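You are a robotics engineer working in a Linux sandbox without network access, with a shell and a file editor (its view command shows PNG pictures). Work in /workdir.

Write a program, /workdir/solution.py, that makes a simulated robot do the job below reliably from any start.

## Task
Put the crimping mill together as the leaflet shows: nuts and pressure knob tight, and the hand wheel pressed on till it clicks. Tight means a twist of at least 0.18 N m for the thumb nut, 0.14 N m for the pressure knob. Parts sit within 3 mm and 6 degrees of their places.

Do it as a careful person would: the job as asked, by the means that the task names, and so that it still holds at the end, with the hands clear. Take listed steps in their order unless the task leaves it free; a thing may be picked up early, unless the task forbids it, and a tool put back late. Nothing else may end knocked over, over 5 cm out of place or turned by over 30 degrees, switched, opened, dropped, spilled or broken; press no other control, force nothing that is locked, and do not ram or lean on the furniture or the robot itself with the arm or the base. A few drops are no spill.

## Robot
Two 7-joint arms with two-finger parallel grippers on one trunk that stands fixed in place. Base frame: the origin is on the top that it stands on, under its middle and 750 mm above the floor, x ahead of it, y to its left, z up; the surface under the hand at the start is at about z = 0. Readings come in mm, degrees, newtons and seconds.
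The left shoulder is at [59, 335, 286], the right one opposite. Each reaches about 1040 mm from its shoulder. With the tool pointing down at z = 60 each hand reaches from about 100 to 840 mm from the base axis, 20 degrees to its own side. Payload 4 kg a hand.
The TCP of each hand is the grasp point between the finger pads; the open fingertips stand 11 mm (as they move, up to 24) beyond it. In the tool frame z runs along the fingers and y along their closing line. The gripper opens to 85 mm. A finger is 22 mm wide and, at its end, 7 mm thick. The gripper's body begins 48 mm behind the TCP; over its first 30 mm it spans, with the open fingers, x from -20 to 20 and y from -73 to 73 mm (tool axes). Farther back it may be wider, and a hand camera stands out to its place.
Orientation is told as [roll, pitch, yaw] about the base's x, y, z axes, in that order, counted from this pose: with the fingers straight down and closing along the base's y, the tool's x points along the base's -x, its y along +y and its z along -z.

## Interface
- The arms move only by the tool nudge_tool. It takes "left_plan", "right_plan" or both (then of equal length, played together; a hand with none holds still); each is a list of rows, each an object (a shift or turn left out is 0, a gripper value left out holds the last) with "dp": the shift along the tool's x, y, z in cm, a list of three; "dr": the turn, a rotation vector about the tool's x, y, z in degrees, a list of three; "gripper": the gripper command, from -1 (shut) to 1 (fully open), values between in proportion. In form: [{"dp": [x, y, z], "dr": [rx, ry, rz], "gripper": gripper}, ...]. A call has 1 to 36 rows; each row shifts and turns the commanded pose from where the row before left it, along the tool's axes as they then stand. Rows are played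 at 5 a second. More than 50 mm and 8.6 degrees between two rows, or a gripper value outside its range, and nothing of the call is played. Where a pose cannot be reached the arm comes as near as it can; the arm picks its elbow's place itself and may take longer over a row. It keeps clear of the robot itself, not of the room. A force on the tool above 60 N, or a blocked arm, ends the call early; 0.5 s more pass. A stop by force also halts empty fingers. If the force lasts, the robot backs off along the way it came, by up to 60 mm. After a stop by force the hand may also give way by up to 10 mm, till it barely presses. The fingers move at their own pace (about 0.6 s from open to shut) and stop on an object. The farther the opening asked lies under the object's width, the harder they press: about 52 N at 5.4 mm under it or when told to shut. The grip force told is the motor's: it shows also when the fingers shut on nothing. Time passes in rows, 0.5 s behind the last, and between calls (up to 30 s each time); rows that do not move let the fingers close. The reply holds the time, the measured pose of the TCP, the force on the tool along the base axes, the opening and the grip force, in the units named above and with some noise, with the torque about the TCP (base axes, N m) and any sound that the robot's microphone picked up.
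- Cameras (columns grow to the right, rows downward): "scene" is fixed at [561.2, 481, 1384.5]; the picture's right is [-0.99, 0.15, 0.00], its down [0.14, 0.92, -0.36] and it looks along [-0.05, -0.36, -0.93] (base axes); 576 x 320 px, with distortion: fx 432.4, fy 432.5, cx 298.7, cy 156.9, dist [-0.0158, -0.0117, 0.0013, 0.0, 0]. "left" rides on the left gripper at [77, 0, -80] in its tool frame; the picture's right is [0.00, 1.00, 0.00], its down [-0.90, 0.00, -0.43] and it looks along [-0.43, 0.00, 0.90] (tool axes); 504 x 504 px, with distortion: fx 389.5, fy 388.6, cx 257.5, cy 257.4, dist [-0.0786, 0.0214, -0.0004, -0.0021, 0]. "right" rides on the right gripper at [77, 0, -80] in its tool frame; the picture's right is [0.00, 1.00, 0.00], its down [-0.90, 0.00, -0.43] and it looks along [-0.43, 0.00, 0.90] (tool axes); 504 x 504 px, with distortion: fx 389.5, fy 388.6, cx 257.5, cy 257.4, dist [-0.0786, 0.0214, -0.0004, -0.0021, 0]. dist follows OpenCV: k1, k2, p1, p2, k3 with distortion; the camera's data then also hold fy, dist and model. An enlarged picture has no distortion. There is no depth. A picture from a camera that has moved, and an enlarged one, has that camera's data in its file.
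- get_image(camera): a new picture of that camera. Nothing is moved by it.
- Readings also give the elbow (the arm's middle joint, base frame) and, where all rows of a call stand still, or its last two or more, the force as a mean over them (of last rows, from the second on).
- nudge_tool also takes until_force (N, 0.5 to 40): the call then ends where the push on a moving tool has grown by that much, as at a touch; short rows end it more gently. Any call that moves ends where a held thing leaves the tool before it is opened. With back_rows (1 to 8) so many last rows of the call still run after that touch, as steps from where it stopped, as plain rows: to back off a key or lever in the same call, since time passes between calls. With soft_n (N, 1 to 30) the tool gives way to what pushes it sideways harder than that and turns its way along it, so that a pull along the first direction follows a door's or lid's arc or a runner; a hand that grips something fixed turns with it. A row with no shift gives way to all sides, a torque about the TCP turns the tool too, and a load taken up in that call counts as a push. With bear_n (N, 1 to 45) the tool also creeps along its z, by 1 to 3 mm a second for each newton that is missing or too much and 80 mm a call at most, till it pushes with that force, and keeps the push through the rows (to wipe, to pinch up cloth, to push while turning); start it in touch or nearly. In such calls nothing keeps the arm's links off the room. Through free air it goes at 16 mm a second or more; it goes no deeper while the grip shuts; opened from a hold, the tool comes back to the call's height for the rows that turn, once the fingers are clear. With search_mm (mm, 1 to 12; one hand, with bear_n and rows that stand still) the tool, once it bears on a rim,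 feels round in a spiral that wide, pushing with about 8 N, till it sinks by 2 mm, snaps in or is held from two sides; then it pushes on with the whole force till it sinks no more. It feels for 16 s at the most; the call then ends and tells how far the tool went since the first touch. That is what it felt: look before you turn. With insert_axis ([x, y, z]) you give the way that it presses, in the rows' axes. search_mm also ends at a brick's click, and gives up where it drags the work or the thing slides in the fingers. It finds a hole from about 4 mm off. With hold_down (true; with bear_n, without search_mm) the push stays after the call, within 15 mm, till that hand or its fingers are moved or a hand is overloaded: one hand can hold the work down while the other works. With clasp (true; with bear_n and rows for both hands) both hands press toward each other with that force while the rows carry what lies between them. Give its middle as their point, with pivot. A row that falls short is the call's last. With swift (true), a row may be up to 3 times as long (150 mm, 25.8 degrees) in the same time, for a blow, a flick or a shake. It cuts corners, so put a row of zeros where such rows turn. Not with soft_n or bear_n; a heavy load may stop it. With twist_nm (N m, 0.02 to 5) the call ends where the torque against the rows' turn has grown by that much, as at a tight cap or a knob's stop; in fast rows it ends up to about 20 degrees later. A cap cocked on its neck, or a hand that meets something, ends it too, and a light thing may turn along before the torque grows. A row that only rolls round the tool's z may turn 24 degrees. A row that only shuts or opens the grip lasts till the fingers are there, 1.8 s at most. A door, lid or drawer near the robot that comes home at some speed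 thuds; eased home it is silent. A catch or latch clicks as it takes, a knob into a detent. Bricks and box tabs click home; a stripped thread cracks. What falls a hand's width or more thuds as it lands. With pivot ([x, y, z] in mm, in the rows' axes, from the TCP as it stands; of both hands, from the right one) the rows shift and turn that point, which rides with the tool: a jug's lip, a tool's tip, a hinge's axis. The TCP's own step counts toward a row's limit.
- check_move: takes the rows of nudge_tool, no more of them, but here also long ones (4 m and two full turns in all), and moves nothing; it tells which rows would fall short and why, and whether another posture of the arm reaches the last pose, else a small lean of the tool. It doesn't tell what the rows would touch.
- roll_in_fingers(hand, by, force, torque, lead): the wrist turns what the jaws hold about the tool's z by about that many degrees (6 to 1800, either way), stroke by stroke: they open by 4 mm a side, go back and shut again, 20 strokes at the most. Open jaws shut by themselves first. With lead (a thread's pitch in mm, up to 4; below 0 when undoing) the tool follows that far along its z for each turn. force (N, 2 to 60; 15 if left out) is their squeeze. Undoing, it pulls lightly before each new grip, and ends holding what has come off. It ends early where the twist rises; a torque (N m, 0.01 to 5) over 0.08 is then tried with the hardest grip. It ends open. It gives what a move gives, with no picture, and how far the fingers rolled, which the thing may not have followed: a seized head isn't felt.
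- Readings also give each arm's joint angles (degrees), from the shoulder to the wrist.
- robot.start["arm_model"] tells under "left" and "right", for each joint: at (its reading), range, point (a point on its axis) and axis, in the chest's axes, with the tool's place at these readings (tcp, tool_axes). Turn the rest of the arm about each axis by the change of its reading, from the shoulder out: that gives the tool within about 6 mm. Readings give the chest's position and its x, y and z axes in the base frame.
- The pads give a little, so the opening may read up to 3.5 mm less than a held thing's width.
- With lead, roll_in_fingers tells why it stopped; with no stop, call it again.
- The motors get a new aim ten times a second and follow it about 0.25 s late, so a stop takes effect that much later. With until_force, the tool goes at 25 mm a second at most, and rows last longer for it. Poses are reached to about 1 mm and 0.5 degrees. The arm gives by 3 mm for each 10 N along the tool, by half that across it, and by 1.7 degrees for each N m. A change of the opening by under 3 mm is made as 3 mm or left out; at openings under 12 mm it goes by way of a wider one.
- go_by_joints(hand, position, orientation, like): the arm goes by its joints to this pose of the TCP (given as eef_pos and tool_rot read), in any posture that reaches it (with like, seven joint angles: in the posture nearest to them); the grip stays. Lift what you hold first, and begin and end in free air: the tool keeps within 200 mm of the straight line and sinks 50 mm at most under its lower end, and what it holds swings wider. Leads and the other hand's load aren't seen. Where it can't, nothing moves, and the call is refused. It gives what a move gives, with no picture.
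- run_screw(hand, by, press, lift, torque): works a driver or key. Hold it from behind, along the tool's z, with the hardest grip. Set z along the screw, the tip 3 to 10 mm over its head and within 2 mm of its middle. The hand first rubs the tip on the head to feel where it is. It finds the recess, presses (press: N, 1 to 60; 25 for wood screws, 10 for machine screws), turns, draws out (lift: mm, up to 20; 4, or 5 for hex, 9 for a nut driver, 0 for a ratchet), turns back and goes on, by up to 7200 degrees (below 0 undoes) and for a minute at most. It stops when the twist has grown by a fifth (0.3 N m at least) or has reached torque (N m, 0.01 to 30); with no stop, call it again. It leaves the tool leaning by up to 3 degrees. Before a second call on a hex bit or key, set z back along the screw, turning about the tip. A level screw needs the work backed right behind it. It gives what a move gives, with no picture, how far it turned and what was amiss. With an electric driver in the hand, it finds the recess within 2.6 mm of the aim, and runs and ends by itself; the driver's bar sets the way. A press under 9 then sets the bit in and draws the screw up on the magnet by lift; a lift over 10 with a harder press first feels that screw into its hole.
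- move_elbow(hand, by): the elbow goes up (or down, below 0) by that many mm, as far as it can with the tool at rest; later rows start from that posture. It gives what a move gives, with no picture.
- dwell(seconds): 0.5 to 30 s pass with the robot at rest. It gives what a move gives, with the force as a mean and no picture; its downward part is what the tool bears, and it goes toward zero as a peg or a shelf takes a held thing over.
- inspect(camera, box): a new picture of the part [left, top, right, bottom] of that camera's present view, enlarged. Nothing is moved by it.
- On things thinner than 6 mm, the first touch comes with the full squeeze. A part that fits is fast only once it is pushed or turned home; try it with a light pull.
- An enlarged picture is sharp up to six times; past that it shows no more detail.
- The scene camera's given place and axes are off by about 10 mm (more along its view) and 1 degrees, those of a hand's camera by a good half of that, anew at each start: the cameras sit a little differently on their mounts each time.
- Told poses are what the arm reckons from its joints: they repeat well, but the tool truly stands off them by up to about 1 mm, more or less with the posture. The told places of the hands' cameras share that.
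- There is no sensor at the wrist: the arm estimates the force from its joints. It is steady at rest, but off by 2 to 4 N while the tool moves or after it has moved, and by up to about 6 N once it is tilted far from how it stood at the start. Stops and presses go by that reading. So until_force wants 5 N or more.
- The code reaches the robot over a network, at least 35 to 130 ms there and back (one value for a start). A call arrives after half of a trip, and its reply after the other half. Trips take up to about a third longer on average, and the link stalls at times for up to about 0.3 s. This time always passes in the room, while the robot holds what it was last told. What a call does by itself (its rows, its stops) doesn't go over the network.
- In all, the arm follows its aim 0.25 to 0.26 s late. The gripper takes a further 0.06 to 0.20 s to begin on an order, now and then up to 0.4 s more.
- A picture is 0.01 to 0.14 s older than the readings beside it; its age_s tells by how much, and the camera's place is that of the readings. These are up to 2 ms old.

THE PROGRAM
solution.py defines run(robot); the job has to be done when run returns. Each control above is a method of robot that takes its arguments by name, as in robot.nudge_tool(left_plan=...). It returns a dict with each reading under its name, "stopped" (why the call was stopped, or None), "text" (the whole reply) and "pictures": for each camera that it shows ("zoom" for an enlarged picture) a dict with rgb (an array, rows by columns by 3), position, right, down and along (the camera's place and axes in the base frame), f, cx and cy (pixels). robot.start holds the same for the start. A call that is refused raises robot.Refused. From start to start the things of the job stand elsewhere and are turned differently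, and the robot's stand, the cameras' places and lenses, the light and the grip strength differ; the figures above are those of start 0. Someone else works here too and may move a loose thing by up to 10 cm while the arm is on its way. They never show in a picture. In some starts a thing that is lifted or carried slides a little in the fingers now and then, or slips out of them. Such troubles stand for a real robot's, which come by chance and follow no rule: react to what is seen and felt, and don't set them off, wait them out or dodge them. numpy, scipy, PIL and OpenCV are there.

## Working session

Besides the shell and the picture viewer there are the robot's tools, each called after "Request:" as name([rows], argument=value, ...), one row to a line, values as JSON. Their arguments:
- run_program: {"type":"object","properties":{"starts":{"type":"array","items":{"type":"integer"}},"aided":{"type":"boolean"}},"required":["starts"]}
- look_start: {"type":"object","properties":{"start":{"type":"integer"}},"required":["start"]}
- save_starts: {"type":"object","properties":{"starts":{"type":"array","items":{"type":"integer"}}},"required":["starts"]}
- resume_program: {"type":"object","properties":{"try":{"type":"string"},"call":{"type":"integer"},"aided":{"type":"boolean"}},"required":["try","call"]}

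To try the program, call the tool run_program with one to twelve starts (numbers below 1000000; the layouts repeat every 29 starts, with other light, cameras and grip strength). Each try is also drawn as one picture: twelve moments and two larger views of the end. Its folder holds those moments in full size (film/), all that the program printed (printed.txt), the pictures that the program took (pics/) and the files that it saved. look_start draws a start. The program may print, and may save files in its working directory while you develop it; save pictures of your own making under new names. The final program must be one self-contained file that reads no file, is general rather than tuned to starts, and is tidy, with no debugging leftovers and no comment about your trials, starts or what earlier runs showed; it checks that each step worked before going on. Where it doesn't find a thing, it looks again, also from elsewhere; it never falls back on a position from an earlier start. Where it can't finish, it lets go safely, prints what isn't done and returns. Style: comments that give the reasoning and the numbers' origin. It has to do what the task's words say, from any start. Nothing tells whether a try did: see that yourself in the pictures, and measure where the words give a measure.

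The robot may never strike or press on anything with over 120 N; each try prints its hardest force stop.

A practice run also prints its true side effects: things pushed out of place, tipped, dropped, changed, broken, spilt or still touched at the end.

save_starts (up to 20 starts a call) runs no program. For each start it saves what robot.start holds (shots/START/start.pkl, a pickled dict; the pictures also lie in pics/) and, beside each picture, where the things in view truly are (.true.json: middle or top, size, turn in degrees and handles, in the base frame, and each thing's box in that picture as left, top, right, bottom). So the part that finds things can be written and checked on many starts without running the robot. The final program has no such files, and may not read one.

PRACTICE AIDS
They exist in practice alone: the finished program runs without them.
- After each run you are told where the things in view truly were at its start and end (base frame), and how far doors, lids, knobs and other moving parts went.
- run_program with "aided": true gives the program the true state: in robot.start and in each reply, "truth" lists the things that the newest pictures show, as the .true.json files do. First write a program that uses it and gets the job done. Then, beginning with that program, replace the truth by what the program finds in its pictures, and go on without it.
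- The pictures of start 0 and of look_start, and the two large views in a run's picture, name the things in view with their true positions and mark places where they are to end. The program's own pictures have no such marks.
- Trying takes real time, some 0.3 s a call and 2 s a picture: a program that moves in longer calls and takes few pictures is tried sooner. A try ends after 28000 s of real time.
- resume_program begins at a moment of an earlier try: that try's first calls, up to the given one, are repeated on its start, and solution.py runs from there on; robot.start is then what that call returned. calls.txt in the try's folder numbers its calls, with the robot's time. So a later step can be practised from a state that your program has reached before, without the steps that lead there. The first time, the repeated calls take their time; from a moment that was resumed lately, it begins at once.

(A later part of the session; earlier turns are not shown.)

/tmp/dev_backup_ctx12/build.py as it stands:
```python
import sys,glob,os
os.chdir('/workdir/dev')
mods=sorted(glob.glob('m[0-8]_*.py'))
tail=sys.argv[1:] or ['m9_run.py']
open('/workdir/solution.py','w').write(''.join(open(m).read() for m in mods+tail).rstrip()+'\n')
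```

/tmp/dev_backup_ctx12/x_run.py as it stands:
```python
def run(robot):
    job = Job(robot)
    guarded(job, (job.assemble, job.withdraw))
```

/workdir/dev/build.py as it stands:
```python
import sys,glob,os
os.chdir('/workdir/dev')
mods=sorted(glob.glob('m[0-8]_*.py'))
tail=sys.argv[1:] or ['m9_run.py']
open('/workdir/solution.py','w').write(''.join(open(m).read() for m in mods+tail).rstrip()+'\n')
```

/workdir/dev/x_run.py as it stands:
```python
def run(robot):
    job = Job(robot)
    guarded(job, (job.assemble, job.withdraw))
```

```bash
cd /workdir/runs/033_start125; cut -c1-330 log.txt | grep -v "frame True"; ls
```

```text
   front 105.36701574755327
== hand wheel at call 562 t 1495.8 real 2039 cpu 6
      #563 t=1505.4 real=6.7 nudge_ l n=17  p=[445.0, 286.1, 85.0] r=[0.1, 15.4, 92.0] F=[2.3, -1.2, 0.3] M=[0.18, 0.12, -0.05] w=85.1 g=0.0  j=[-27, 35, -30, 116, 2, 33, 88]
      #565 t=1506.8 real=1.1 nudge_ l n=3  p=[447.1, 228.7, 91.4] r=[0.0, 15.3, 91.9] F=[1.6, -0.8, 0.2] M=[0.06, 0.22, -0.06] w=85.1 g=0.1 
   read hand wheel merit 0.86 at [446.7 232.1  30.7] tilt 0 moved [-0.4   0.4  -0.42 -0.13  0.04 -0.7 ]
   plan hand wheel  left cost 2.3 drop 0.0 tilt 18 lean 31 hold 0.97 w 45.6
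      #567 t=1510.3 real=2.6 nudge_ l n=1  p=[447.1, 228.7, 91.3] r=[0.0, 15.3, 91.9] F=[1.6, -0.8, 0.1] M=[0.06, 0.22, -0.04] w=55.2 g=0.1 
      #568 t=1511.9 real=1.3 nudge_ l n=4  p=[461.8, 227.4, 83.2] r=[15.0, 9.6, 94.4] F=[0.5, 1.0, 0.4] M=[-0.24, -0.07, 0.2] w=55.2 g=0.1 
      #569 t=1514.6 real=2.2 nudge_ l n=10 {'until_force': 8} p=[451.9, 226.9, 48.1] r=[15.0, 9.7, 94.4] F=[1.4, -0.4, 0.9] M=[0.11, 0.05, 0.16] w=55.2 g=0.0  j=[-9, 45, -22, 101, 4, 49, 75]
      #570 t=1516.4 real=1.9 nudge_ l n=1  p=[452.0, 226.9, 48.3] r=[15.0, 9.7, 94.4] F=[1.4, -0.5, 0.9] M=[0.13, 0.02, 0.14] w=43.6 g=48.8 
      #571 t=1518.5 real=2.6 nudge_ l n=7  p=[462.4, 226.8, 89.2] r=[15.3, 9.4, 94.5] F=[0.6, 0.1, -1.2] M=[-0.07, -0.06, -0.13] w=43.6 g=47.9 
      #572 t=1521.6 real=3.8 nudge_ l n=11  p=[447.8, -67.3, 159.0] r=[-30.6, 8.9, 100.2] F=[2.0, 0.1, 0.1] M=[0.04, 0.16, -0.11] w=43.6 g=47.5  j=[73, 33, 20, 103, 30, 29, -4]
      #574 t=1523.9 real=2.5 nudge_ l n=6  p=[447.9, -66.3, 49.7] r=[-30.2, 8.9, 100.3] F=[1.9, 0.0, -1.3] M=[0.03, 0.04, 0.06] w=43.6 g=48.1 
   load firm 0.92 n 308 slid 0.93  moved [-0.2  -0.14  0.02  0.01 -0.27  0.09]
      #577 t=1525.4 real=1.4 nudge_ l n=2  p=[449.9, -72.3, 49.4] r=[-30.1, 8.9, 100.3] F=[0.7, -0.4, -0.1] M=[0.09, 0.01, 0.08] w=43.6 g=48.3 
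   load firm 0.86 n 217 slid 0.91  moved [ 0.1   0.2  -0.05 -0.04 -0.28  0.18]
      #580 t=1527.8 real=6.5 nudge_ l n=6 {'until_force': 8} p=[454.2, -88.4, 49.6] r=[-30.5, 9.1, 100.3] F=[0.7, 2.2, -1.7] M=[0.07, 0.09, 0.01] w=43.1 g=48.5 
   inserted [ 0.66  0.49  0.5  -0.1   0.11 -0.29]
      #581 t=1529.3 real=3.5 nudge_ l n=1  p=[454.5, -88.7, 50.0] r=[-30.5, 9.1, 100.3] F=[1.5, 0.2, -1.4] M=[0.06, 0.03, -0.06] w=49.9 g=0.0 
      #582 t=1532.6 real=2.6 nudge_ l n=13  p=[403.3, -102.9, 141.3] r=[-30.6, 9.3, 100.2] F=[1.7, 0.8, -1.1] M=[-0.04, 0.06, -0.2] w=49.9 g=0.0  j=[81, 36, 22, 102, 30, 31, -11]
      #583 t=1534.1 real=1.1 nudge_ l n=1  p=[403.5, -102.8, 141.1] r=[-30.6, 9.2, 100.2] F=[1.7, 0.9, -1.1] M=[-0.06, 0.06, -0.21] w=84.7 g=0.1 
      #586 t=1542.2 real=6.0 nudge_ l n=26  p=[444.7, -54.5, 129.8] r=[12.6, -8.5, -101.0] F=[1.6, -0.7, -0.3] M=[0.17, 0.08, -0.06] w=84.7 g=0.1  j=[68, 36, 35, 100, -34, 38, -96]
   seat hand wheel off [ 0.11  0.16  0.46 -3.32  0.02 -0.37] 70 [(0.89, 822, 33.5), (0.88, 832, 33.5), (0.88, 832, 33.5)]
   press plan left cost -0.0 lean 36 aside 10 tq 6.1 crank [ 0.    0.66 -0.75] way [-0.27  0.96 -0.  ] tcp [457.74 -60.67  45.99]
      #589 t=1547.1 real=3.3 nudge_ l n=1  p=[444.6, -54.6, 129.7] r=[12.6, -8.5, -101.0] F=[1.6, -0.7, -0.3] M=[0.17, 0.08, -0.06] w=36.3 g=0.0 
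      #590 t=1549.7 real=2.0 nudge_ l n=9  p=[450.9, -36.9, 46.1] r=[-12.6, -35.1, -67.3] F=[2.7, -0.3, 0.9] M=[0.24, 0.28, -0.09] w=36.3 g=0.0 
      #591 t=1551.3 real=1.3 nudge_ r n=1  p=[419.6, -595.9, 365.0] r=[0.0, -0.1, 144.1] F=[1.9, 0.0, -0.7] M=[-0.03, 0.24, -0.02] w=5.3 g=0.1 
      #592 t=1555.3 real=3.2 nudge_ r n=16  p=[518.1, -230.0, 131.0] r=[0.1, -23.9, 105.6] F=[-0.1, -1.1, -0.7] M=[0.04, -0.14, 0.05] w=5.3 g=0.0  j=[-4, 37, -2, 94, -25, 59, -57]
      #593 t=1556.8 real=4.1 nudge_ r n=6 {'until_force': 6} p=[518.0, -231.1, 124.4] r=[0.1, -23.8, 105.6] F=[-0.2, -1.0, 0.0] M=[-0.05, -0.08, 0.07] w=5.3 g=0.1 ["stopped in row 4 (right hand): the force on the tool changed by as much as was asked; the commanded pose now lies on the row's line, as far along as t"]
      #594 t=1558.1 real=5.8 nudge_ r n=3  p=[518.1, -230.7, 124.3] r=[0.0, -23.7, 105.6] F=[-1.4, -2.9, 7.5] M=[-0.09, 0.04, 0.08] w=4.0 g=2.2 
      #595 t=1559.3 real=6.5 nudge_ r n=3  p=[518.1, -230.6, 124.2] r=[-0.1, -23.6, 105.6] F=[-2.2, -4.0, 15.1] M=[-0.14, 0.08, 0.09] w=4.0 g=1.8 
      #596 t=1560.6 real=6.8 nudge_ r n=3  p=[518.0, -230.6, 124.2] r=[-0.3, -23.6, 105.7] F=[-2.5, -4.8, 20.7] M=[-0.17, 0.1, 0.11] w=4.0 g=1.9 
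      #597 t=1562.0 real=7.0 nudge_ r n=3  p=[518.0, -230.3, 124.2] r=[-0.7, -23.3, 105.8] F=[-0.1, -6.6, 25.5] M=[-0.18, 0.05, 0.18] w=4.0 g=2.0 
      #598 t=1564.9 real=14.6 nudge_ l n=11 {'until_force': 8} p=[458.5, -61.8, 46.2] r=[-12.5, -35.0, -67.2] F=[0.6, 5.3, 1.0] M=[-0.04, 0.25, -0.11] w=36.3 g=0.6  j=[28, 46, 2, 107, -81, 33, -64]
      #599 t=1566.1 real=8.8 nudge_ l n=3  p=[459.0, -62.1, 46.1] r=[-12.5, -34.7, -67.3] F=[-2.1, 11.7, 3.4] M=[-0.02, 0.29, -0.17] w=36.7 g=1.8 
      #600 t=1567.4 real=9.2 nudge_ l n=3  p=[459.3, -62.1, 46.1] r=[-12.5, -34.5, -67.2] F=[-4.4, 18.3, 5.6] M=[0.01, 0.32, -0.26] w=37.2 g=3.2 
      #601 t=1569.2 real=11.5 nudge_ l n=3  p=[459.6, -62.1, 45.9] r=[-12.6, -34.3, -67.2] F=[-7.1, 25.5, 7.6] M=[-0.01, 0.34, -0.35] w=35.2 g=8.2 
   NOTE #602 left F=[-9.9, 30.9, 10.2] ['heard: snap']
      #602 t=1570.4 real=9.6 nudge_ l n=3  p=[459.9, -63.4, 46.3] r=[-12.6, -34.1, -67.2] F=[-9.9, 30.9, 10.2] M=[0.0, 0.37, -0.39] w=35.2 g=8.3 ['heard: snap']
      #603 t=1572.0 real=9.5 nudge_ l n=3  p=[457.3, -61.2, 45.5] r=[-12.6, -35.2, -67.4] F=[1.5, -0.9, -1.4] M=[0.03, 0.02, -0.05] w=36.3 g=0.1 ['stopped in row 3 (left hand): the held thing left the tool; the commanded pose is now the measured one']
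      #604 t=1573.6 real=7.7 nudge_ l n=5  p=[451.2, -36.6, 47.1] r=[-12.6, -35.2, -67.3] F=[2.1, -0.2, -1.8] M=[-0.06, -0.03, -0.08] w=36.3 g=0.0 
      #605 t=1575.3 real=3.3 nudge_ r n=5  p=[518.3, -230.7, 174.2] r=[-0.7, -23.4, 105.8] F=[1.6, 0.3, -2.6] M=[0.0, 0.13, 0.03] w=5.3 g=0.0 
      #606 t=1579.1 real=3.1 nudge_ r n=15  p=[419.6, -595.9, 364.7] r=[-0.2, -0.2, 144.1] F=[1.0, 0.9, -0.9] M=[-0.09, 0.19, 0.01] w=5.3 g=0.1  j=[-33, 18, 6, 73, -2, 88, 3]
      #607 t=1580.0 real=0.8 move_e r n=0 {'by': 300} p=[419.6, -596.0, 364.7] r=[-0.2, -0.2, 144.1] F=[0.9, 0.9, -1.0] M=[-0.1, 0.18, 0.0] w=5.3 g=0.0 ['right hand out of reach, approached as far as the arm can: row 1']
      #608 t=1581.3 real=1.1 nudge_ l n=1  p=[451.4, -36.2, 46.8] r=[-12.3, -35.5, -67.3] F=[1.8, -0.4, -0.9] M=[0.02, 0.0, -0.07] w=85.1 g=0.1 
   pressed
      #609 t=1582.3 real=0.8 nudge_ l n=1  p=[451.4, -36.2, 46.8] r=[-12.3, -35.5, -67.3] F=[1.9, -0.4, -0.9] M=[0.02, -0.01, -0.08] w=85.1 g=0.0 
      #610 t=1583.8 real=1.1 nudge_ r n=1  p=[419.6, -596.0, 364.7] r=[-0.2, -0.2, 144.1] F=[1.2, 0.8, -1.0] M=[-0.09, 0.22, 0.01] w=85.1 g=0.0 
      #611 t=1589.8 real=4.6 nudge_ l n=26  p=[421.1, 594.1, 366.9] r=[-0.1, -0.1, -144.1] F=[0.9, -1.5, 0.3] M=[0.18, -0.06, 0.01] w=85.1 g=0.1  j=[-17, 19, 30, 74, -9, 89, 9]
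      #612 t=1590.7 real=0.7 move_e l n=0 {'by': 300} p=[421.1, 593.8, 367.1] r=[-0.1, 0.0, -144.1] F=[0.8, -1.5, 0.3] M=[0.18, -0.07, 0.01] w=85.1 g=0.0 ['left hand out of reach, approached as far as the arm can: row 1']
      #613 t=1591.9 real=0.9 nudge_ r n=2  p=[420.3, -596.1, 364.8] r=[0.2, 0.3, 144.1] F=[0.5, 0.9, -1.5] M=[-0.13, 0.06, 0.0] w=85.1 g=0.0 
      #614 t=1592.8 real=0.7 move_e r n=0 {'by': 300} p=[420.2, -596.2, 364.9] r=[0.2, 0.4, 144.1] F=[0.4, 0.8, -1.6] M=[-0.12, 0.06, 0.0] w=85.1 g=0.0 ['right hand out of reach, approached as far as the arm can: row 1']
!! missing [] 1592.8 2231
calls.txt
film
film.png
log.txt
pics
printed.txt
s0566_examhandwheel.jpg
s0576_load.jpg
s0579_load.jpg
s0588_seathandwheel.jpg
solution.py
state_562.pkl
```

View /workdir/runs/033_start125/film.png

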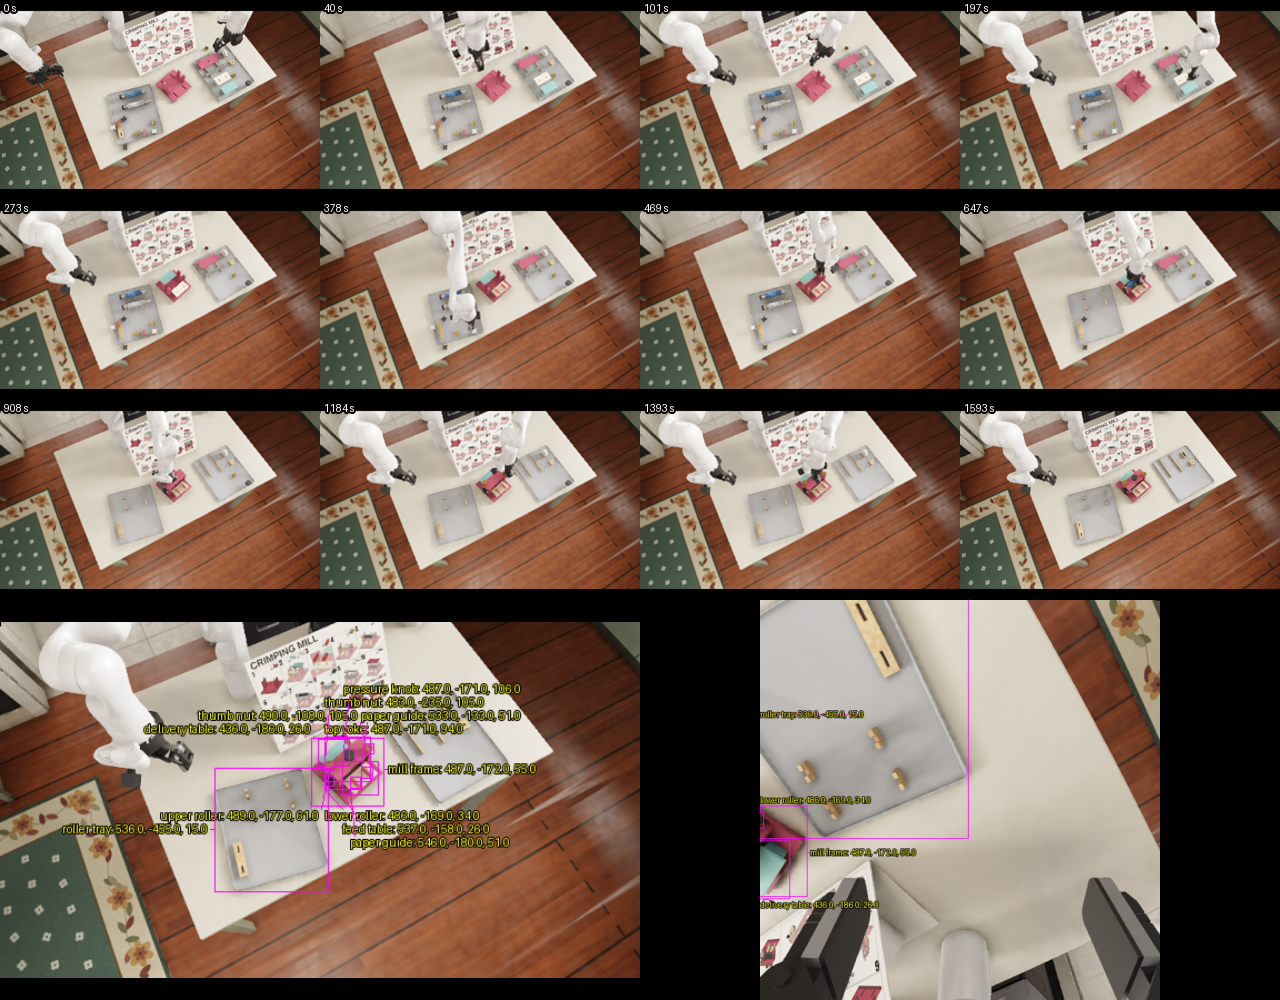

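```bash
cd /workdir/dev; python3 build.py x_log.py x_run.py; df -h /workdir | tail -1; free -m | head -2
```

```text
/dev/vda        252G  3.7G   78G   5% /
               total        used        free      shared  buff/cache   available
Mem:            3984         345        3559          13         308        3639
```

Request:
run_program(starts=[156,157,158,163,165,166,168,169])

```text
start 156: the program ran to its end; ended at 1540 s after 668 calls; force stops 0; side effects: none; picture: runs/034_start156/film.png
truly, at the start (base frame, mm): mill frame middle [465.0, -53.0, 55.0], turned -168.0 degrees; low bearing middle [698.0, -126.0, 11.0], turned 133.0 degrees; low bearing middle [477.0, -243.0, 6.0], turned 138.0 degrees; middle bearing middle [725.0, -161.0, 19.0], turned 73.0 degrees; middle bearing middle [702.0, -236.0, 19.0], turned 129.0 degrees; top bearing middle [789.0, -188.0, 14.0], turned -168.0 degrees; top bearing middle [738.0, -262.0, 14.0], turned 143.0 degrees; lower roller middle [640.0, -282.0, 25.0], turned -132.0 degrees; upper roller middle [604.0, -339.0, 25.0], turned -132.0 degrees; pressure bar middle [254.0, 113.0, 18.0], turned 135.0 degrees; top yoke middle [200.0, 60.0, 18.0], turned 135.0 degrees; feed table middle [310.0, 162.0, 25.0], turned 135.0 degrees; delivery table middle [358.0, 210.0, 25.0], turned 135.0 degrees; paper guide middle [649.0, -73.0, 4.0], turned 147.0 degrees; paper guide middle [789.0, -302.0, 16.0], turned 138.0 degrees; thumb nut middle [254.0, 233.0, 13.0], turned 127.0 degrees
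truly, at the end (base frame, mm): mill frame middle [464.0, -53.0, 55.0], turned -168.0 degrees; low bearing middle [405.0, -65.0, 28.0], turned -168.0 degrees; middle bearing middle [406.0, -65.0, 48.0], turned -168.0 degrees; top bearing middle [523.0, -40.0, 71.0], turned 12.0 degrees; top bearing middle [405.0, -65.0, 71.0], turned -168.0 degrees; lower roller middle [462.0, -53.0, 34.0], turned -78.0 degrees; upper roller middle [471.0, -52.0, 61.0], turned -78.0 degrees; pressure bar middle [464.0, -53.0, 84.0], turned 12.0 degrees; top yoke middle [464.0, -53.0, 94.0], turned -168.0 degrees; feed table middle [453.0, -1.0, 26.0], turned -168.0 degrees; delivery table middle [475.0, -104.0, 26.0], turned -168.0 degrees; paper guide middle [476.0, 7.0, 51.0], turned -168.0 degrees; paper guide middle [429.0, -4.0, 51.0], turned -168.0 degrees; thumb nut middle [527.0, -60.0, 105.0], turned 131.0 degrees; thumb nut middle [401.0, -45.0, 105.0], turned -158.0 degrees; pressure knob middle [464.0, -53.0, 106.0], turned 16.0 degrees
[668] missing [] 1540.5 3199

start 157: the program ran to its end; ended at 1767 s after 756 calls; force stops 0; side effects: none; picture: runs/034_start157/film.png
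truly, at the start (base frame, mm): mill frame middle [478.0, -23.0, 55.0], turned -42.0 degrees; low bearing middle [693.0, -123.0, 11.0], turned 51.0 degrees; low bearing middle [549.0, -176.0, 6.0], turned -38.0 degrees; middle bearing middle [655.0, -105.0, 19.0], turned 51.0 degrees; middle bearing middle [665.0, -229.0, 19.0], turned 145.0 degrees; top bearing middle [708.0, -242.0, 14.0], turned 129.0 degrees; top bearing middle [721.0, -294.0, 14.0], turned -44.0 degrees; lower roller middle [615.0, -290.0, 25.0], turned -130.0 degrees; upper roller middle [581.0, -348.0, 25.0], turned -130.0 degrees; pressure bar middle [231.0, 97.0, 18.0], turned 135.0 degrees; top yoke middle [178.0, 44.0, 18.0], turned 135.0 degrees; feed table middle [288.0, 146.0, 25.0], turned 135.0 degrees; delivery table middle [368.0, 199.0, 23.0], turned -119.0 degrees; paper guide middle [767.0, -228.0, 15.0], turned 168.0 degrees; paper guide middle [765.0, -304.0, 16.0], turned 140.0 degrees; thumb nut middle [267.0, 296.0, 13.0], turned -134.0 degrees
truly, at the end (base frame, mm): mill frame middle [506.0, -49.0, 55.0], turned -43.0 degrees; low bearing middle [551.0, -90.0, 28.0], turned 137.0 degrees; low bearing middle [462.0, -8.0, 28.0], turned 137.0 degrees; middle bearing middle [551.0, -89.0, 48.0], turned -43.0 degrees; middle bearing middle [462.0, -8.0, 48.0], turned 137.0 degrees; top bearing middle [462.0, -8.0, 71.0], turned 138.0 degrees; lower roller middle [505.0, -47.0, 34.0], turned 47.0 degrees; upper roller middle [511.0, -52.0, 61.0], turned -133.0 degrees; pressure bar middle [506.0, -48.0, 84.0], turned 137.0 degrees; top yoke middle [507.0, -49.0, 94.0], turned 138.0 degrees; feed table middle [541.0, -10.0, 26.0], turned 137.0 degrees; delivery table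 middle [471.0, -87.0, 26.0], turned 137.0 degrees; paper guide middle [560.0, -25.0, 51.0], turned 137.0 degrees; paper guide middle [525.0, 8.0, 51.0], turned 137.0 degrees; thumb nut middle [476.0, 7.0, 105.0], turned -90.0 degrees; thumb nut middle [537.0, -104.0, 105.0], turned 90.0 degrees
[355] Trying again: the top bearing isn't seen where it lay.
[632] Trying again: the hand wheel doesn't click.
[670] Trying again: the hand wheel doesn't click.
[707] Trying again: the hand wheel doesn't click.
[756] missing [] 1766.9 3615

start 158: the program ran to its end; ended at 1621 s after 683 calls; force stops 0; side effects: none; picture: runs/034_start158/film.png
truly, at the start (base frame, mm): mill frame middle [530.0, -2.0, 55.0], turned 5.0 degrees; low bearing middle [593.0, -296.0, 11.0], turned -72.0 degrees; low bearing middle [589.0, -167.0, 11.0], turned 31.0 degrees; middle bearing middle [667.0, -240.0, 19.0], turned 69.0 degrees; middle bearing middle [680.0, -173.0, 19.0], turned -63.0 degrees; top bearing middle [668.0, -308.0, 14.0], turned 50.0 degrees; top bearing middle [629.0, -408.0, 15.0], turned -1.0 degrees; lower roller middle [502.0, -242.0, 25.0], turned 178.0 degrees; upper roller middle [435.0, -250.0, 25.0], turned 178.0 degrees; pressure bar middle [519.0, 264.0, 18.0], turned 90.0 degrees; top yoke middle [444.0, 264.0, 18.0], turned 90.0 degrees; feed table middle [594.0, 258.0, 25.0], turned 90.0 degrees; delivery table middle [662.0, 258.0, 25.0], turned 90.0 degrees; paper guide middle [625.0, -215.0, 15.0], turned -168.0 degrees; paper guide middle [383.0, -177.0, 4.0], turned 170.0 degrees; thumb nut middle [674.0, 344.0, 13.0], turned -129.0 degrees
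truly, at the end (base frame, mm): mill frame middle [530.0, -2.0, 55.0], turned 5.0 degrees; middle bearing middle [470.0, -8.0, 48.0], turned -174.0 degrees; top bearing middle [470.0, -7.0, 71.0], turned -174.0 degrees; lower roller middle [527.0, -2.0, 34.0], turned -84.0 degrees; upper roller middle [537.0, -1.0, 61.0], turned -85.0 degrees; pressure bar middle [530.0, -2.0, 84.0], turned 5.0 degrees; top yoke middle [530.0, -2.0, 94.0], turned 5.0 degrees; feed table middle [525.0, 50.0, 26.0], turned -175.0 degrees; delivery table middle [535.0, -53.0, 26.0], turned 5.0 degrees; paper guide middle [549.0, 55.0, 51.0], turned -175.0 degrees; paper guide middle [501.0, 50.0, 51.0], turned -175.0 degrees; thumb nut middle [468.0, 13.0, 105.0], turned -68.0 degrees; thumb nut middle [592.0, -16.0, 105.0], turned -40.0 degrees; pressure knob middle [530.0, -2.0, 106.0], turned 166.0 degrees; hand wheel middle [438.0, -11.0, 34.0], turned 96.0 degrees
[335] Trying again: the fingers shut to 0.0 mm on the middle bearing, which is 18.8 mm wide.
[344] Trying again: the middle bearing isn't seen where it lay.
[683] missing [] 1620.6 3278

start 163: the program ran to its end; ended at 1401 s after 582 calls; force stops 0; side effects: none; picture: runs/034_start163/film.png
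truly, at the start (base frame, mm): mill frame middle [526.0, -159.0, 55.0], turned 139.0 degrees; low bearing middle [675.0, -444.0, 11.0], turned -128.0 degrees; low bearing middle [572.0, -393.0, 11.0], turned -67.0 degrees; middle bearing middle [619.0, -467.0, 19.0], turned -48.0 degrees; middle bearing middle [460.0, -281.0, 14.0], turned 173.0 degrees; top bearing middle [635.0, -512.0, 14.0], turned 73.0 degrees; top bearing middle [573.0, -528.0, 14.0], turned -19.0 degrees; lower roller middle [496.0, -422.0, 25.0], turned 168.0 degrees; upper roller middle [428.0, -419.0, 25.0], turned 168.0 degrees; pressure bar middle [498.0, 87.0, 18.0], turned 91.0 degrees; top yoke middle [423.0, 87.0, 18.0], turned 91.0 degrees; feed table middle [573.0, 83.0, 25.0], turned 91.0 degrees; delivery table middle [641.0, 84.0, 25.0], turned 91.0 degrees; paper guide middle [700.0, -551.0, 10.0], turned 99.0 degrees; paper guide middle [624.0, -361.0, 15.0], turned 141.0 degrees; thumb nut middle [647.0, 212.0, 13.0], turned -84.0 degrees
truly, at the end (base frame, mm): mill frame middle [526.0, -159.0, 55.0], turned 139.0 degrees; middle bearing middle [481.0, -120.0, 48.0], turned -41.0 degrees; top bearing middle [481.0, -120.0, 71.0], turned 138.0 degrees; lower roller middle [525.0, -158.0, 34.0], turned -131.0 degrees; upper roller middle [532.0, -164.0, 61.0], turned -131.0 degrees; pressure bar middle [527.0, -159.0, 84.0], turned 139.0 degrees; top yoke middle [527.0, -159.0, 94.0], turned 139.0 degrees; feed table middle [561.0, -120.0, 26.0], turned 139.0 degrees; delivery table middle [493.0, -198.0, 26.0], turned 139.0 degrees; paper guide middle [581.0, -133.0, 51.0], turned 139.0 degrees; paper guide middle [545.0, -102.0, 51.0], turned 139.0 degrees; thumb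 nut middle [559.0, -214.0, 105.0], turned -27.0 degrees; thumb nut middle [494.0, -105.0, 105.0], turned 121.0 degrees; pressure knob middle [527.0, -159.0, 106.0], turned -47.0 degrees; hand wheel middle [457.0, -99.0, 34.0], turned -131.0 degrees; roller tray middle [535.0, -456.0, 15.0], turned 78.0 degrees
[582] missing [] 1401.4 2929

start 165: the program ran to its end; ended at 1949 s after 881 calls; force stops 0; side effects: none; picture: runs/034_start165/film.png
truly, at the start (base frame, mm): mill frame middle [533.0, -31.0, 55.0], turned 148.0 degrees; low bearing middle [705.0, -277.0, 11.0], turned 157.0 degrees; low bearing middle [636.0, -216.0, 11.0], turned -103.0 degrees; middle bearing middle [636.0, -153.0, 19.0], turned -94.0 degrees; middle bearing middle [773.0, -254.0, 19.0], turned 137.0 degrees; top bearing middle [719.0, -91.0, 9.0], turned 42.0 degrees; top bearing middle [704.0, -209.0, 14.0], turned -149.0 degrees; lower roller middle [620.0, -286.0, 25.0], turned -132.0 degrees; upper roller middle [584.0, -343.0, 25.0], turned -132.0 degrees; pressure bar middle [241.0, 128.0, 18.0], turned 131.0 degrees; top yoke middle [184.0, 79.0, 18.0], turned 131.0 degrees; feed table middle [306.0, 150.0, 25.0], turned -38.0 degrees; delivery table middle [352.0, 218.0, 25.0], turned 131.0 degrees; paper guide middle [653.0, -52.0, 4.0], turned 144.0 degrees; paper guide middle [839.0, -314.0, 4.0], turned 167.0 degrees; thumb nut middle [267.0, 340.0, 13.0], turned -93.0 degrees
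truly, at the end (base frame, mm): mill frame middle [533.0, -31.0, 55.0], turned 148.0 degrees; low bearing middle [482.0, 1.0, 28.0], turned -32.0 degrees; middle bearing middle [482.0, 1.0, 48.0], turned -32.0 degrees; top bearing middle [482.0, 2.0, 71.0], turned -32.0 degrees; lower roller middle [531.0, -29.0, 34.0], turned -122.0 degrees; upper roller middle [538.0, -34.0, 61.0], turned -122.0 degrees; top yoke middle [533.0, -31.0, 94.0], turned -32.0 degrees; feed table middle [561.0, 13.0, 26.0], turned 148.0 degrees; delivery table middle [505.0, -75.0, 26.0], turned -32.0 degrees; paper guide middle [542.0, 28.0, 51.0], turned 148.0 degrees; paper guide middle [582.0, 3.0, 51.0], turned -32.0 degrees; thumb nut middle [493.0, 18.0, 105.0], turned -168.0 degrees; thumb nut middle [573.0, -80.0, 105.0], turned 110.0 degrees; pressure knob middle [533.0, -31.0, 106.0], turned -129.0 degrees; hand wheel middle [455.0, 19.0, 34.0], turned -122.0 degrees
[282] Trying again: the paper guide doesn't come to lie so that it can be fitted.
[381] Trying again: the paper guide doesn't come to lie so that it can be fitted.
[881] missing [] 1948.7 3560

start 166: the program ran to its end; ended at 1557 s after 658 calls; force stops 0; side effects: none; picture: runs/034_start166/film.png
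truly, at the start (base frame, mm): mill frame middle [460.0, -86.0, 55.0], turned -18.0 degrees; low bearing middle [766.0, -201.0, 11.0], turned 27.0 degrees; low bearing middle [661.0, -177.0, 11.0], turned -85.0 degrees; middle bearing middle [813.0, -348.0, 14.0], turned -129.0 degrees; middle bearing middle [700.0, -220.0, 19.0], turned -118.0 degrees; top bearing middle [740.0, -307.0, 14.0], turned 68.0 degrees; top bearing middle [681.0, -40.0, 9.0], turned -120.0 degrees; lower roller middle [626.0, -287.0, 25.0], turned -131.0 degrees; upper roller middle [590.0, -345.0, 25.0], turned -131.0 degrees; pressure bar middle [228.0, 138.0, 18.0], turned 136.0 degrees; top yoke middle [176.0, 84.0, 18.0], turned 136.0 degrees; feed table middle [284.0, 188.0, 25.0], turned 136.0 degrees; delivery table middle [332.0, 237.0, 25.0], turned 136.0 degrees; paper guide middle [789.0, -246.0, 15.0], turned 166.0 degrees; paper guide middle [704.0, -75.0, 12.0], turned -27.0 degrees; thumb nut middle [217.0, 312.0, 13.0], turned 24.0 degrees
truly, at the end (base frame, mm): mill frame middle [472.0, -90.0, 55.0], turned -18.0 degrees; low bearing middle [415.0, -72.0, 28.0], turned -18.0 degrees; middle bearing middle [415.0, -71.0, 48.0], turned -18.0 degrees; middle bearing middle [529.0, -109.0, 48.0], turned -18.0 degrees; top bearing middle [415.0, -71.0, 71.0], turned 162.0 degrees; lower roller middle [470.0, -89.0, 34.0], turned -108.0 degrees; upper roller middle [478.0, -92.0, 61.0], turned -108.0 degrees; pressure bar middle [472.0, -90.0, 84.0], turned -18.0 degrees; top yoke middle [472.0, -90.0, 94.0], turned 162.0 degrees; feed table middle [488.0, -40.0, 26.0], turned 162.0 degrees; delivery table middle [456.0, -139.0, 26.0], turned 162.0 degrees; paper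 guide middle [466.0, -30.0, 51.0], turned 162.0 degrees; paper guide middle [512.0, -45.0, 51.0], turned 162.0 degrees; thumb nut middle [523.0, -127.0, 105.0], turned -166.0 degrees; thumb nut middle [421.0, -52.0, 105.0], turned 73.0 degrees; pressure knob middle [472.0, -90.0, 106.0], turned 1.0 degrees
[618] Trying again: the hand wheel doesn't click.
[658] missing [] 1557.1 3291

start 168: the program ran to its end; ended at 1465 s after 671 calls; force stops 0; side effects: none; picture: runs/034_start168/film.png
truly, at the start (base frame, mm): mill frame middle [582.0, -20.0, 55.0], turned 129.0 degrees; low bearing middle [678.0, -261.0, 11.0], turned 22.0 degrees; low bearing middle [574.0, -221.0, 11.0], turned -174.0 degrees; middle bearing middle [646.0, -306.0, 19.0], turned 76.0 degrees; middle bearing middle [572.0, -295.0, 19.0], turned 86.0 degrees; top bearing middle [637.0, -366.0, 14.0], turned 76.0 degrees; top bearing middle [629.0, -235.0, 14.0], turned -66.0 degrees; lower roller middle [494.0, -283.0, 25.0], turned 171.0 degrees; upper roller middle [426.0, -283.0, 25.0], turned 171.0 degrees; pressure bar middle [487.0, 207.0, 18.0], turned 89.0 degrees; top yoke middle [412.0, 208.0, 18.0], turned 89.0 degrees; feed table middle [562.0, 200.0, 25.0], turned 89.0 degrees; delivery table middle [630.0, 199.0, 25.0], turned 89.0 degrees; paper guide middle [536.0, -438.0, 10.0], turned 81.0 degrees; paper guide middle [558.0, -419.0, 16.0], turned 81.0 degrees; thumb nut middle [537.0, 402.0, 8.0], turned -111.0 degrees
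truly, at the end (base frame, mm): mill frame middle [582.0, -20.0, 55.0], turned 129.0 degrees; middle bearing middle [544.0, 27.0, 48.0], turned 129.0 degrees; top bearing middle [544.0, 27.0, 71.0], turned -52.0 degrees; lower roller middle [580.0, -18.0, 34.0], turned -141.0 degrees; upper roller middle [586.0, -25.0, 61.0], turned -141.0 degrees; pressure bar middle [582.0, -20.0, 84.0], turned -51.0 degrees; top yoke middle [583.0, -20.0, 94.0], turned 129.0 degrees; feed table middle [622.0, 12.0, 26.0], turned 129.0 degrees; delivery table middle [542.0, -53.0, 26.0], turned 129.0 degrees; paper guide middle [640.0, -5.0, 51.0], turned -51.0 degrees; paper guide middle [609.0, 33.0, 51.0], turned 129.0 degrees; thumb nut middle [604.0, -79.0, 105.0], turned 69.0 degrees; thumb nut middle [560.0, 39.0, 105.0], turned 129.0 degrees; pressure knob middle [583.0, -20.0, 106.0], turned -166.0 degrees; hand wheel middle [523.0, 51.0, 34.0], turned 39.0 degrees
[303] Trying again: the middle bearing isn't seen where it lay.
[528] Trying again: the thumb nut has left the fingers.
[671] missing [] 1464.9 3056

start 169: the program ran to its end; ended at 1531 s after 662 calls; force stops 0; side effects: none; picture: runs/034_start169/film.png
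truly, at the start (base frame, mm): mill frame middle [436.0, 57.0, 55.0], turned -175.0 degrees; low bearing middle [336.0, -178.0, 11.0], turned 12.0 degrees; low bearing middle [311.0, -118.0, 11.0], turned 56.0 degrees; middle bearing middle [214.0, -240.0, 19.0], turned 125.0 degrees; middle bearing middle [273.0, -165.0, 19.0], turned 56.0 degrees; top bearing middle [322.0, -264.0, 14.0], turned 8.0 degrees; top bearing middle [388.0, -211.0, 16.0], turned -128.0 degrees; lower roller middle [211.0, -116.0, 25.0], turned 141.0 degrees; upper roller middle [152.0, -82.0, 25.0], turned 141.0 degrees; pressure bar middle [617.0, 239.0, 18.0], turned 42.0 degrees; top yoke middle [567.0, 295.0, 18.0], turned 42.0 degrees; feed table middle [758.0, 378.0, 20.0], turned 133.0 degrees; delivery table middle [709.0, 130.0, 25.0], turned 42.0 degrees; paper guide middle [376.0, -129.0, 15.0], turned 108.0 degrees; paper guide middle [162.0, -309.0, 4.0], turned -145.0 degrees; thumb nut middle [830.0, 231.0, 13.0], turned 63.0 degrees
truly, at the end (base frame, mm): mill frame middle [436.0, 57.0, 55.0], turned -175.0 degrees; middle bearing middle [376.0, 51.0, 48.0], turned 5.0 degrees; top bearing middle [376.0, 51.0, 71.0], turned 5.0 degrees; lower roller middle [433.0, 56.0, 34.0], turned -85.0 degrees; upper roller middle [443.0, 57.0, 61.0], turned -85.0 degrees; pressure bar middle [436.0, 56.0, 84.0], turned 5.0 degrees; top yoke middle [436.0, 56.0, 94.0], turned 5.0 degrees; feed table middle [432.0, 109.0, 26.0], turned -175.0 degrees; delivery table middle [440.0, 5.0, 26.0], turned 5.0 degrees; paper guide middle [455.0, 113.0, 51.0], turned -175.0 degrees; paper guide middle [407.0, 109.0, 51.0], turned -175.0 degrees; thumb nut middle [497.0, 42.0, 105.0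], turned 109.0 degrees; thumb nut middle [374.0, 71.0, 105.0], turned -179.0 degrees; pressure knob middle [436.0, 56.0, 106.0], turned 114.0 degrees; hand wheel middle [344.0, 48.0, 34.0], turned -85.0 degrees; mill leaflet middle [265.0, 290.0, 133.0], turned 45.0 degrees
[662] missing [] 1531.1 3252
```

```bash
cd /workdir/runs/034_start157; sed -n '/press plan/,$p' log.txt | grep -v "frame True" | grep -vE "move_e|NOTE" | sed -E 's/real=[0-9.]+ //; s/M=\[[^]]*\] //' | cut -c1-215 | head -64
```

```text
   press plan left cost 0.9 lean 20 aside -20 tq 5.3 crank [0.01 0.85 0.53] way [-0.74  0.67 -0.  ] tcp [393.07  45.95  50.92]
      #609 t=1465.1 nudge_ r n=30  p=[420.8, -596.0, 363.9] r=[-0.1, -0.3, 144.0] F=[1.3, -0.2, 0.9] w=85.3 g=0.2  j=[-11, 21, 40, 74, -13, 90, 13]
      #611 t=1467.8 nudge_ l n=1  p=[418.0, 594.5, 365.8] r=[0.2, 0.2, -144.1] F=[-1.1, 0.0, 0.9] w=36.0 g=0.0 
      #612 t=1475.0 nudge_ l n=32  p=[376.3, 63.4, 50.4] r=[-21.1, 18.7, 130.8] F=[-0.9, 0.9, 0.7] w=36.0 g=0.1  j=[64, 35, 9, 131, 94, 18, -103]
      #613 t=1476.4 nudge_ r n=1  p=[420.6, -596.1, 364.0] r=[-0.1, -0.3, 144.1] F=[2.2, -1.1, 1.7] w=6.1 g=0.0 
      #614 t=1481.5 nudge_ r n=22  p=[535.9, -56.9, 130.5] r=[0.0, -23.8, 137.9] F=[0.5, -0.5, 1.7] w=6.1 g=0.1  j=[21, 50, 5, 68, -25, 77, -50]
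      #615 t=1483.0 nudge_ r n=6 {'until_force': 6} p=[536.6, -56.9, 124.8] r=[0.1, -23.8, 137.9] F=[-0.3, -1.2, 2.4] w=6.1 g=0.0 ["stopped in row 5 (right hand): the force on the tool changed by as much as was aske
      #616 t=1484.2 nudge_ r n=3  p=[536.5, -56.9, 124.8] r=[-0.1, -23.6, 138.0] F=[-0.8, -2.3, 7.9] w=6.1 g=0.1 
      #617 t=1485.4 nudge_ r n=3  p=[536.6, -56.8, 124.7] r=[-0.1, -23.5, 138.0] F=[-1.5, -4.5, 12.9] w=6.1 g=0.4 
      #618 t=1486.5 nudge_ r n=3  p=[536.4, -56.8, 124.7] r=[-0.4, -23.3, 138.1] F=[-0.1, -4.4, 18.7] w=6.1 g=0.0 
      #619 t=1487.7 nudge_ r n=3  p=[536.2, -56.9, 124.7] r=[-0.7, -23.1, 138.2] F=[2.0, -5.1, 22.8] w=6.1 g=0.1 
      #620 t=1488.9 nudge_ r n=3  p=[536.1, -56.9, 124.6] r=[-0.9, -23.0, 138.2] F=[3.5, -4.2, 25.3] w=6.1 g=0.0 
      #621 t=1491.8 nudge_ l n=11 {'until_force': 8} p=[393.4, 46.5, 50.9] r=[-21.1, 18.4, 130.8] F=[-1.2, 1.7, 0.8] w=36.0 g=0.1 ["stopped in row 11 (left hand): the force on the tool changed by as much as was aske
      #622 t=1493.0 nudge_ l n=3  p=[393.8, 46.2, 50.9] r=[-21.1, 18.1, 130.9] F=[-6.8, 5.8, 3.9] w=36.0 g=0.5 
      #623 t=1494.1 nudge_ l n=3  p=[394.3, 45.8, 50.7] r=[-21.1, 17.7, 131.0] F=[-12.0, 9.9, 6.6] w=36.0 g=1.7 
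      #624 t=1495.3 nudge_ l n=3  p=[394.6, 45.7, 50.6] r=[-21.1, 17.4, 131.0] F=[-17.6, 13.2, 9.2] w=36.4 g=2.5 
      #625 t=1496.4 nudge_ l n=3  p=[396.0, 44.6, 50.5] r=[-21.2, 17.2, 131.0] F=[-21.1, 16.3, 10.2] w=36.4 g=3.2 
      #626 t=1497.6 nudge_ l n=3  p=[404.5, 37.7, 50.2] r=[-21.1, 17.7, 131.0] F=[-12.1, 10.2, 3.2] w=36.0 g=0.3 
      #627 t=1498.8 nudge_ l n=3  p=[401.3, 39.3, 51.0] r=[-21.1, 18.4, 130.8] F=[-0.9, 1.0, -0.3] w=36.0 g=0.0 
      #628 t=1500.5 nudge_ l n=6  p=[374.7, 62.2, 50.9] r=[-21.1, 18.4, 130.8] F=[-0.1, -0.6, -0.7] w=36.0 g=0.1 
      #629 t=1502.1 nudge_ r n=5  p=[536.0, -57.4, 174.2] r=[-0.9, -22.9, 138.2] F=[-0.2, -1.5, 0.8] w=6.1 g=0.0 
      #630 t=1506.9 nudge_ r n=21  p=[420.0, -596.0, 365.5] r=[0.0, -0.2, 144.1] F=[1.0, 0.1, 1.3] w=6.1 g=0.0  j=[-23, 19, 20, 74, -6, 89, 6]
      #632 t=1509.2 nudge_ l n=1  p=[374.7, 62.5, 50.7] r=[-21.4, 18.8, 130.8] F=[0.2, 0.1, -0.2] w=85.3 g=0.0 
!! Trying again: the hand wheel doesn't click.
      #633 t=1510.0 nudge_ l n=1  p=[374.7, 62.5, 50.8] r=[-21.4, 18.8, 130.8] F=[0.1, 0.0, -0.3] w=85.3 g=0.1 
      #634 t=1511.3 nudge_ r n=1  p=[420.0, -595.9, 365.5] r=[0.0, -0.2, 144.1] F=[1.0, 0.1, 1.4] w=85.3 g=0.2 
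      #635 t=1518.0 nudge_ l n=30  p=[422.3, 595.8, 365.4] r=[0.0, 0.0, -144.1] F=[-0.5, -1.5, 0.6] w=85.3 g=0.0  j=[-28, 19, 12, 73, -4, 88, 4]
      #637 t=1523.7 nudge_ r n=21  p=[442.9, 24.8, 309.8] r=[2.9, 29.9, 140.7] F=[-0.4, -0.5, 0.6] w=85.3 g=0.0  j=[55, 34, -9, 68, 33, 89, -106]
== hand wheel at call 638 t 1523.7 real 3177 cpu 337
      #639 t=1530.7 nudge_ r n=21  p=[419.8, -596.1, 365.8] r=[-0.1, -0.2, 144.0] F=[-0.4, -1.0, 1.4] w=85.3 g=0.1  j=[-23, 19, 21, 74, -7, 89, 7]
      #641 t=1536.6 nudge_ l n=21  p=[379.1, 9.1, 125.8] r=[-3.1, 29.5, -140.9] F=[0.3, 0.6, 0.6] w=85.3 g=0.0  j=[56, 39, -12, 97, 39, 63, -130]
   seat hand wheel off [-0.87 -0.13  0.6  -0.94  0.92  1.87] 35 [(0.91, 422, 34.4), (0.88, 434, 36.8), (0.88, 428, 34.3)]
   press plan left cost 2.4 lean 20 aside -20 tq 5.3 crank [0.02 0.87 0.49] way [-0.74  0.68 -0.  ] tcp [402.6   36.22  51.5 ]
   press plan left cost 2.4 lean 20 aside -20 tq 5.3 crank [0.02 0.87 0.49] way [-0.74  0.68 -0.  ] tcp [402.6   36.22  51.5 ]
      #644 t=1540.0 nudge_ l n=1  p=[379.2, 9.5, 125.9] r=[-3.1, 29.5, -141.0] F=[0.3, 0.6, 0.6] w=35.6 g=0.1 
      #645 t=1547.9 nudge_ l n=36  p=[384.4, 46.9, 87.2] r=[2.4, -27.1, 1.9] F=[-0.5, -0.2, 0.8] w=35.6 g=0.1  j=[27, 40, -44, 122, 80, 53, 49]
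      #646 t=1551.0 nudge_ l n=13  p=[383.5, 53.6, 51.6] r=[21.2, -18.7, -49.4] F=[-0.3, 0.2, 2.4] w=35.6 g=0.1  j=[26, 45, -44, 127, 94, 53, 83]
      #648 t=1554.2 nudge_ r n=1  p=[419.9, -595.6, 365.9] r=[-0.1, -0.1, 144.0] F=[-0.4, -0.9, 1.4] w=5.0 g=0.1 
      #649 t=1559.3 nudge_ r n=22  p=[546.2, -67.0, 129.0] r=[0.1, -23.9, 137.6] F=[0.3, -2.0, -0.3] w=5.0 g=0.0  j=[19, 51, 5, 66, -24, 78, -50]
      #651 t=1561.5 nudge_ r n=4  p=[545.3, -65.4, 131.4] r=[0.1, -23.9, 137.6] F=[0.2, -1.2, 0.4] w=5.0 g=0.0 
      #652 t=1563.0 nudge_ r n=6 {'until_force': 6} p=[545.1, -65.1, 125.1] r=[0.1, -23.9, 137.6] F=[0.0, -1.8, 1.2] w=5.0 g=0.1 ["stopped in row 4 (right hand): the force on the tool changed by as much as was asked
      #653 t=1564.2 nudge_ r n=3  p=[545.1, -65.0, 125.0] r=[-0.1, -23.8, 137.6] F=[-0.5, -2.5, 6.9] w=4.0 g=1.7 
      #654 t=1565.3 nudge_ r n=3  p=[545.0, -65.0, 125.0] r=[-0.2, -23.7, 137.7] F=[-0.9, -3.9, 13.4] w=4.0 g=1.2 
      #655 t=1566.5 nudge_ r n=3  p=[544.9, -65.0, 124.9] r=[-0.4, -23.4, 137.8] F=[1.3, -4.5, 17.5] w=4.0 g=1.0 
      #656 t=1567.6 nudge_ r n=3  p=[544.8, -65.0, 124.9] r=[-0.6, -23.3, 137.8] F=[0.9, -5.6, 23.7] w=4.0 g=1.4 
      #657 t=1568.8 nudge_ r n=3  p=[544.6, -65.0, 124.9] r=[-0.9, -23.1, 137.9] F=[3.7, -4.8, 24.1] w=4.0 g=1.7 
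      #658 t=1571.7 nudge_ l n=11 {'until_force': 8} p=[402.4, 37.4, 50.6] r=[21.2, -18.3, -49.2] F=[-2.1, 2.0, 1.2] w=35.6 g=0.3 ["stopped in row 11 (left hand): the force on the tool changed by as much as was aske
      #659 t=1572.8 nudge_ l n=3  p=[402.8, 37.3, 50.6] r=[21.2, -18.0, -49.2] F=[-7.5, 6.4, 3.9] w=35.6 g=0.2 
      #660 t=1574.2 nudge_ l n=3  p=[403.2, 36.9, 50.7] r=[21.2, -17.6, -49.1] F=[-13.2, 11.1, 7.0] w=35.6 g=0.7 
      #661 t=1575.4 nudge_ l n=3  p=[403.4, 36.8, 50.7] r=[21.3, -17.2, -49.0] F=[-18.0, 15.4, 9.8] w=36.0 g=1.0 
      #662 t=1576.5 nudge_ l n=3  p=[409.6, 31.3, 50.5] r=[21.2, -17.6, -49.1] F=[-12.1, 12.3, 6.8] w=36.0 g=1.3 
      #663 t=1577.7 nudge_ l n=3  p=[409.9, 31.2, 50.5] r=[21.3, -17.2, -49.0] F=[-17.9, 17.0, 9.7] w=36.0 g=1.8 
      #664 t=1578.9 nudge_ l n=3  p=[415.8, 25.9, 50.5] r=[21.2, -17.6, -49.1] F=[-12.0, 12.1, 5.6] w=36.0 g=1.3 
      #665 t=1580.0 nudge_ l n=3  p=[413.1, 27.7, 50.6] r=[21.2, -18.4, -49.3] F=[-0.3, 0.2, -0.2] w=35.6 g=0.1 
      #666 t=1581.8 nudge_ l n=6  p=[384.0, 53.5, 51.2] r=[21.2, -18.4, -49.3] F=[0.5, 0.2, -0.4] w=35.6 g=0.0 
      #667 t=1583.4 nudge_ r n=5  p=[544.3, -64.5, 174.4] r=[-0.9, -23.1, 137.9] F=[0.1, -1.9, 0.6] w=5.0 g=0.1 
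      #668 t=1588.2 nudge_ r n=21  p=[419.3, -595.7, 365.5] r=[0.0, -0.3, 144.2] F=[1.0, -0.9, 1.1] w=5.0 g=0.1  j=[-24, 19, 19, 74, -6, 89, 6]
      #670 t=1590.4 nudge_ l n=1  p=[383.7, 52.9, 51.2] r=[21.4, -18.7, -49.7] F=[-1.1, 0.8, -0.2] w=85.3 g=0.1 
!! Trying again: the hand wheel doesn't click.
      #671 t=1591.2 nudge_ l n=1  p=[383.7, 53.0, 51.2] r=[21.4, -18.7, -49.7] F=[-1.2, 0.8, -0.2] w=85.3 g=0.1 
      #672 t=1592.8 nudge_ r n=1  p=[419.5, -595.2, 365.6] r=[0.0, -0.3, 144.2] F=[1.0, -1.0, 0.9] w=85.0 g=0.0 
      #673 t=1600.6 nudge_ l n=36  p=[407.5, 379.1, 232.1] r=[-4.1, 10.4, 157.2] F=[-0.4, -1.4, 0.4] w=85.3 g=0.1  j=[-17, 4, -7, 119, -2, 46, 34]
      #674 t=1603.2 nudge_ l n=10  p=[420.0, 596.6, 363.6] r=[0.1, -0.3, -143.7] F=[-0.5, -0.3, 0.7] w=85.3 g=0.1  j=[-29, 19, 11, 74, -4, 88, 4]
      #676 t=1605.0 nudge_ r n=2  p=[420.0, -596.6, 365.5] r=[-0.2, 0.2, 143.7] F=[1.1, -0.5, 0.4] w=85.0 g=0.0 
```

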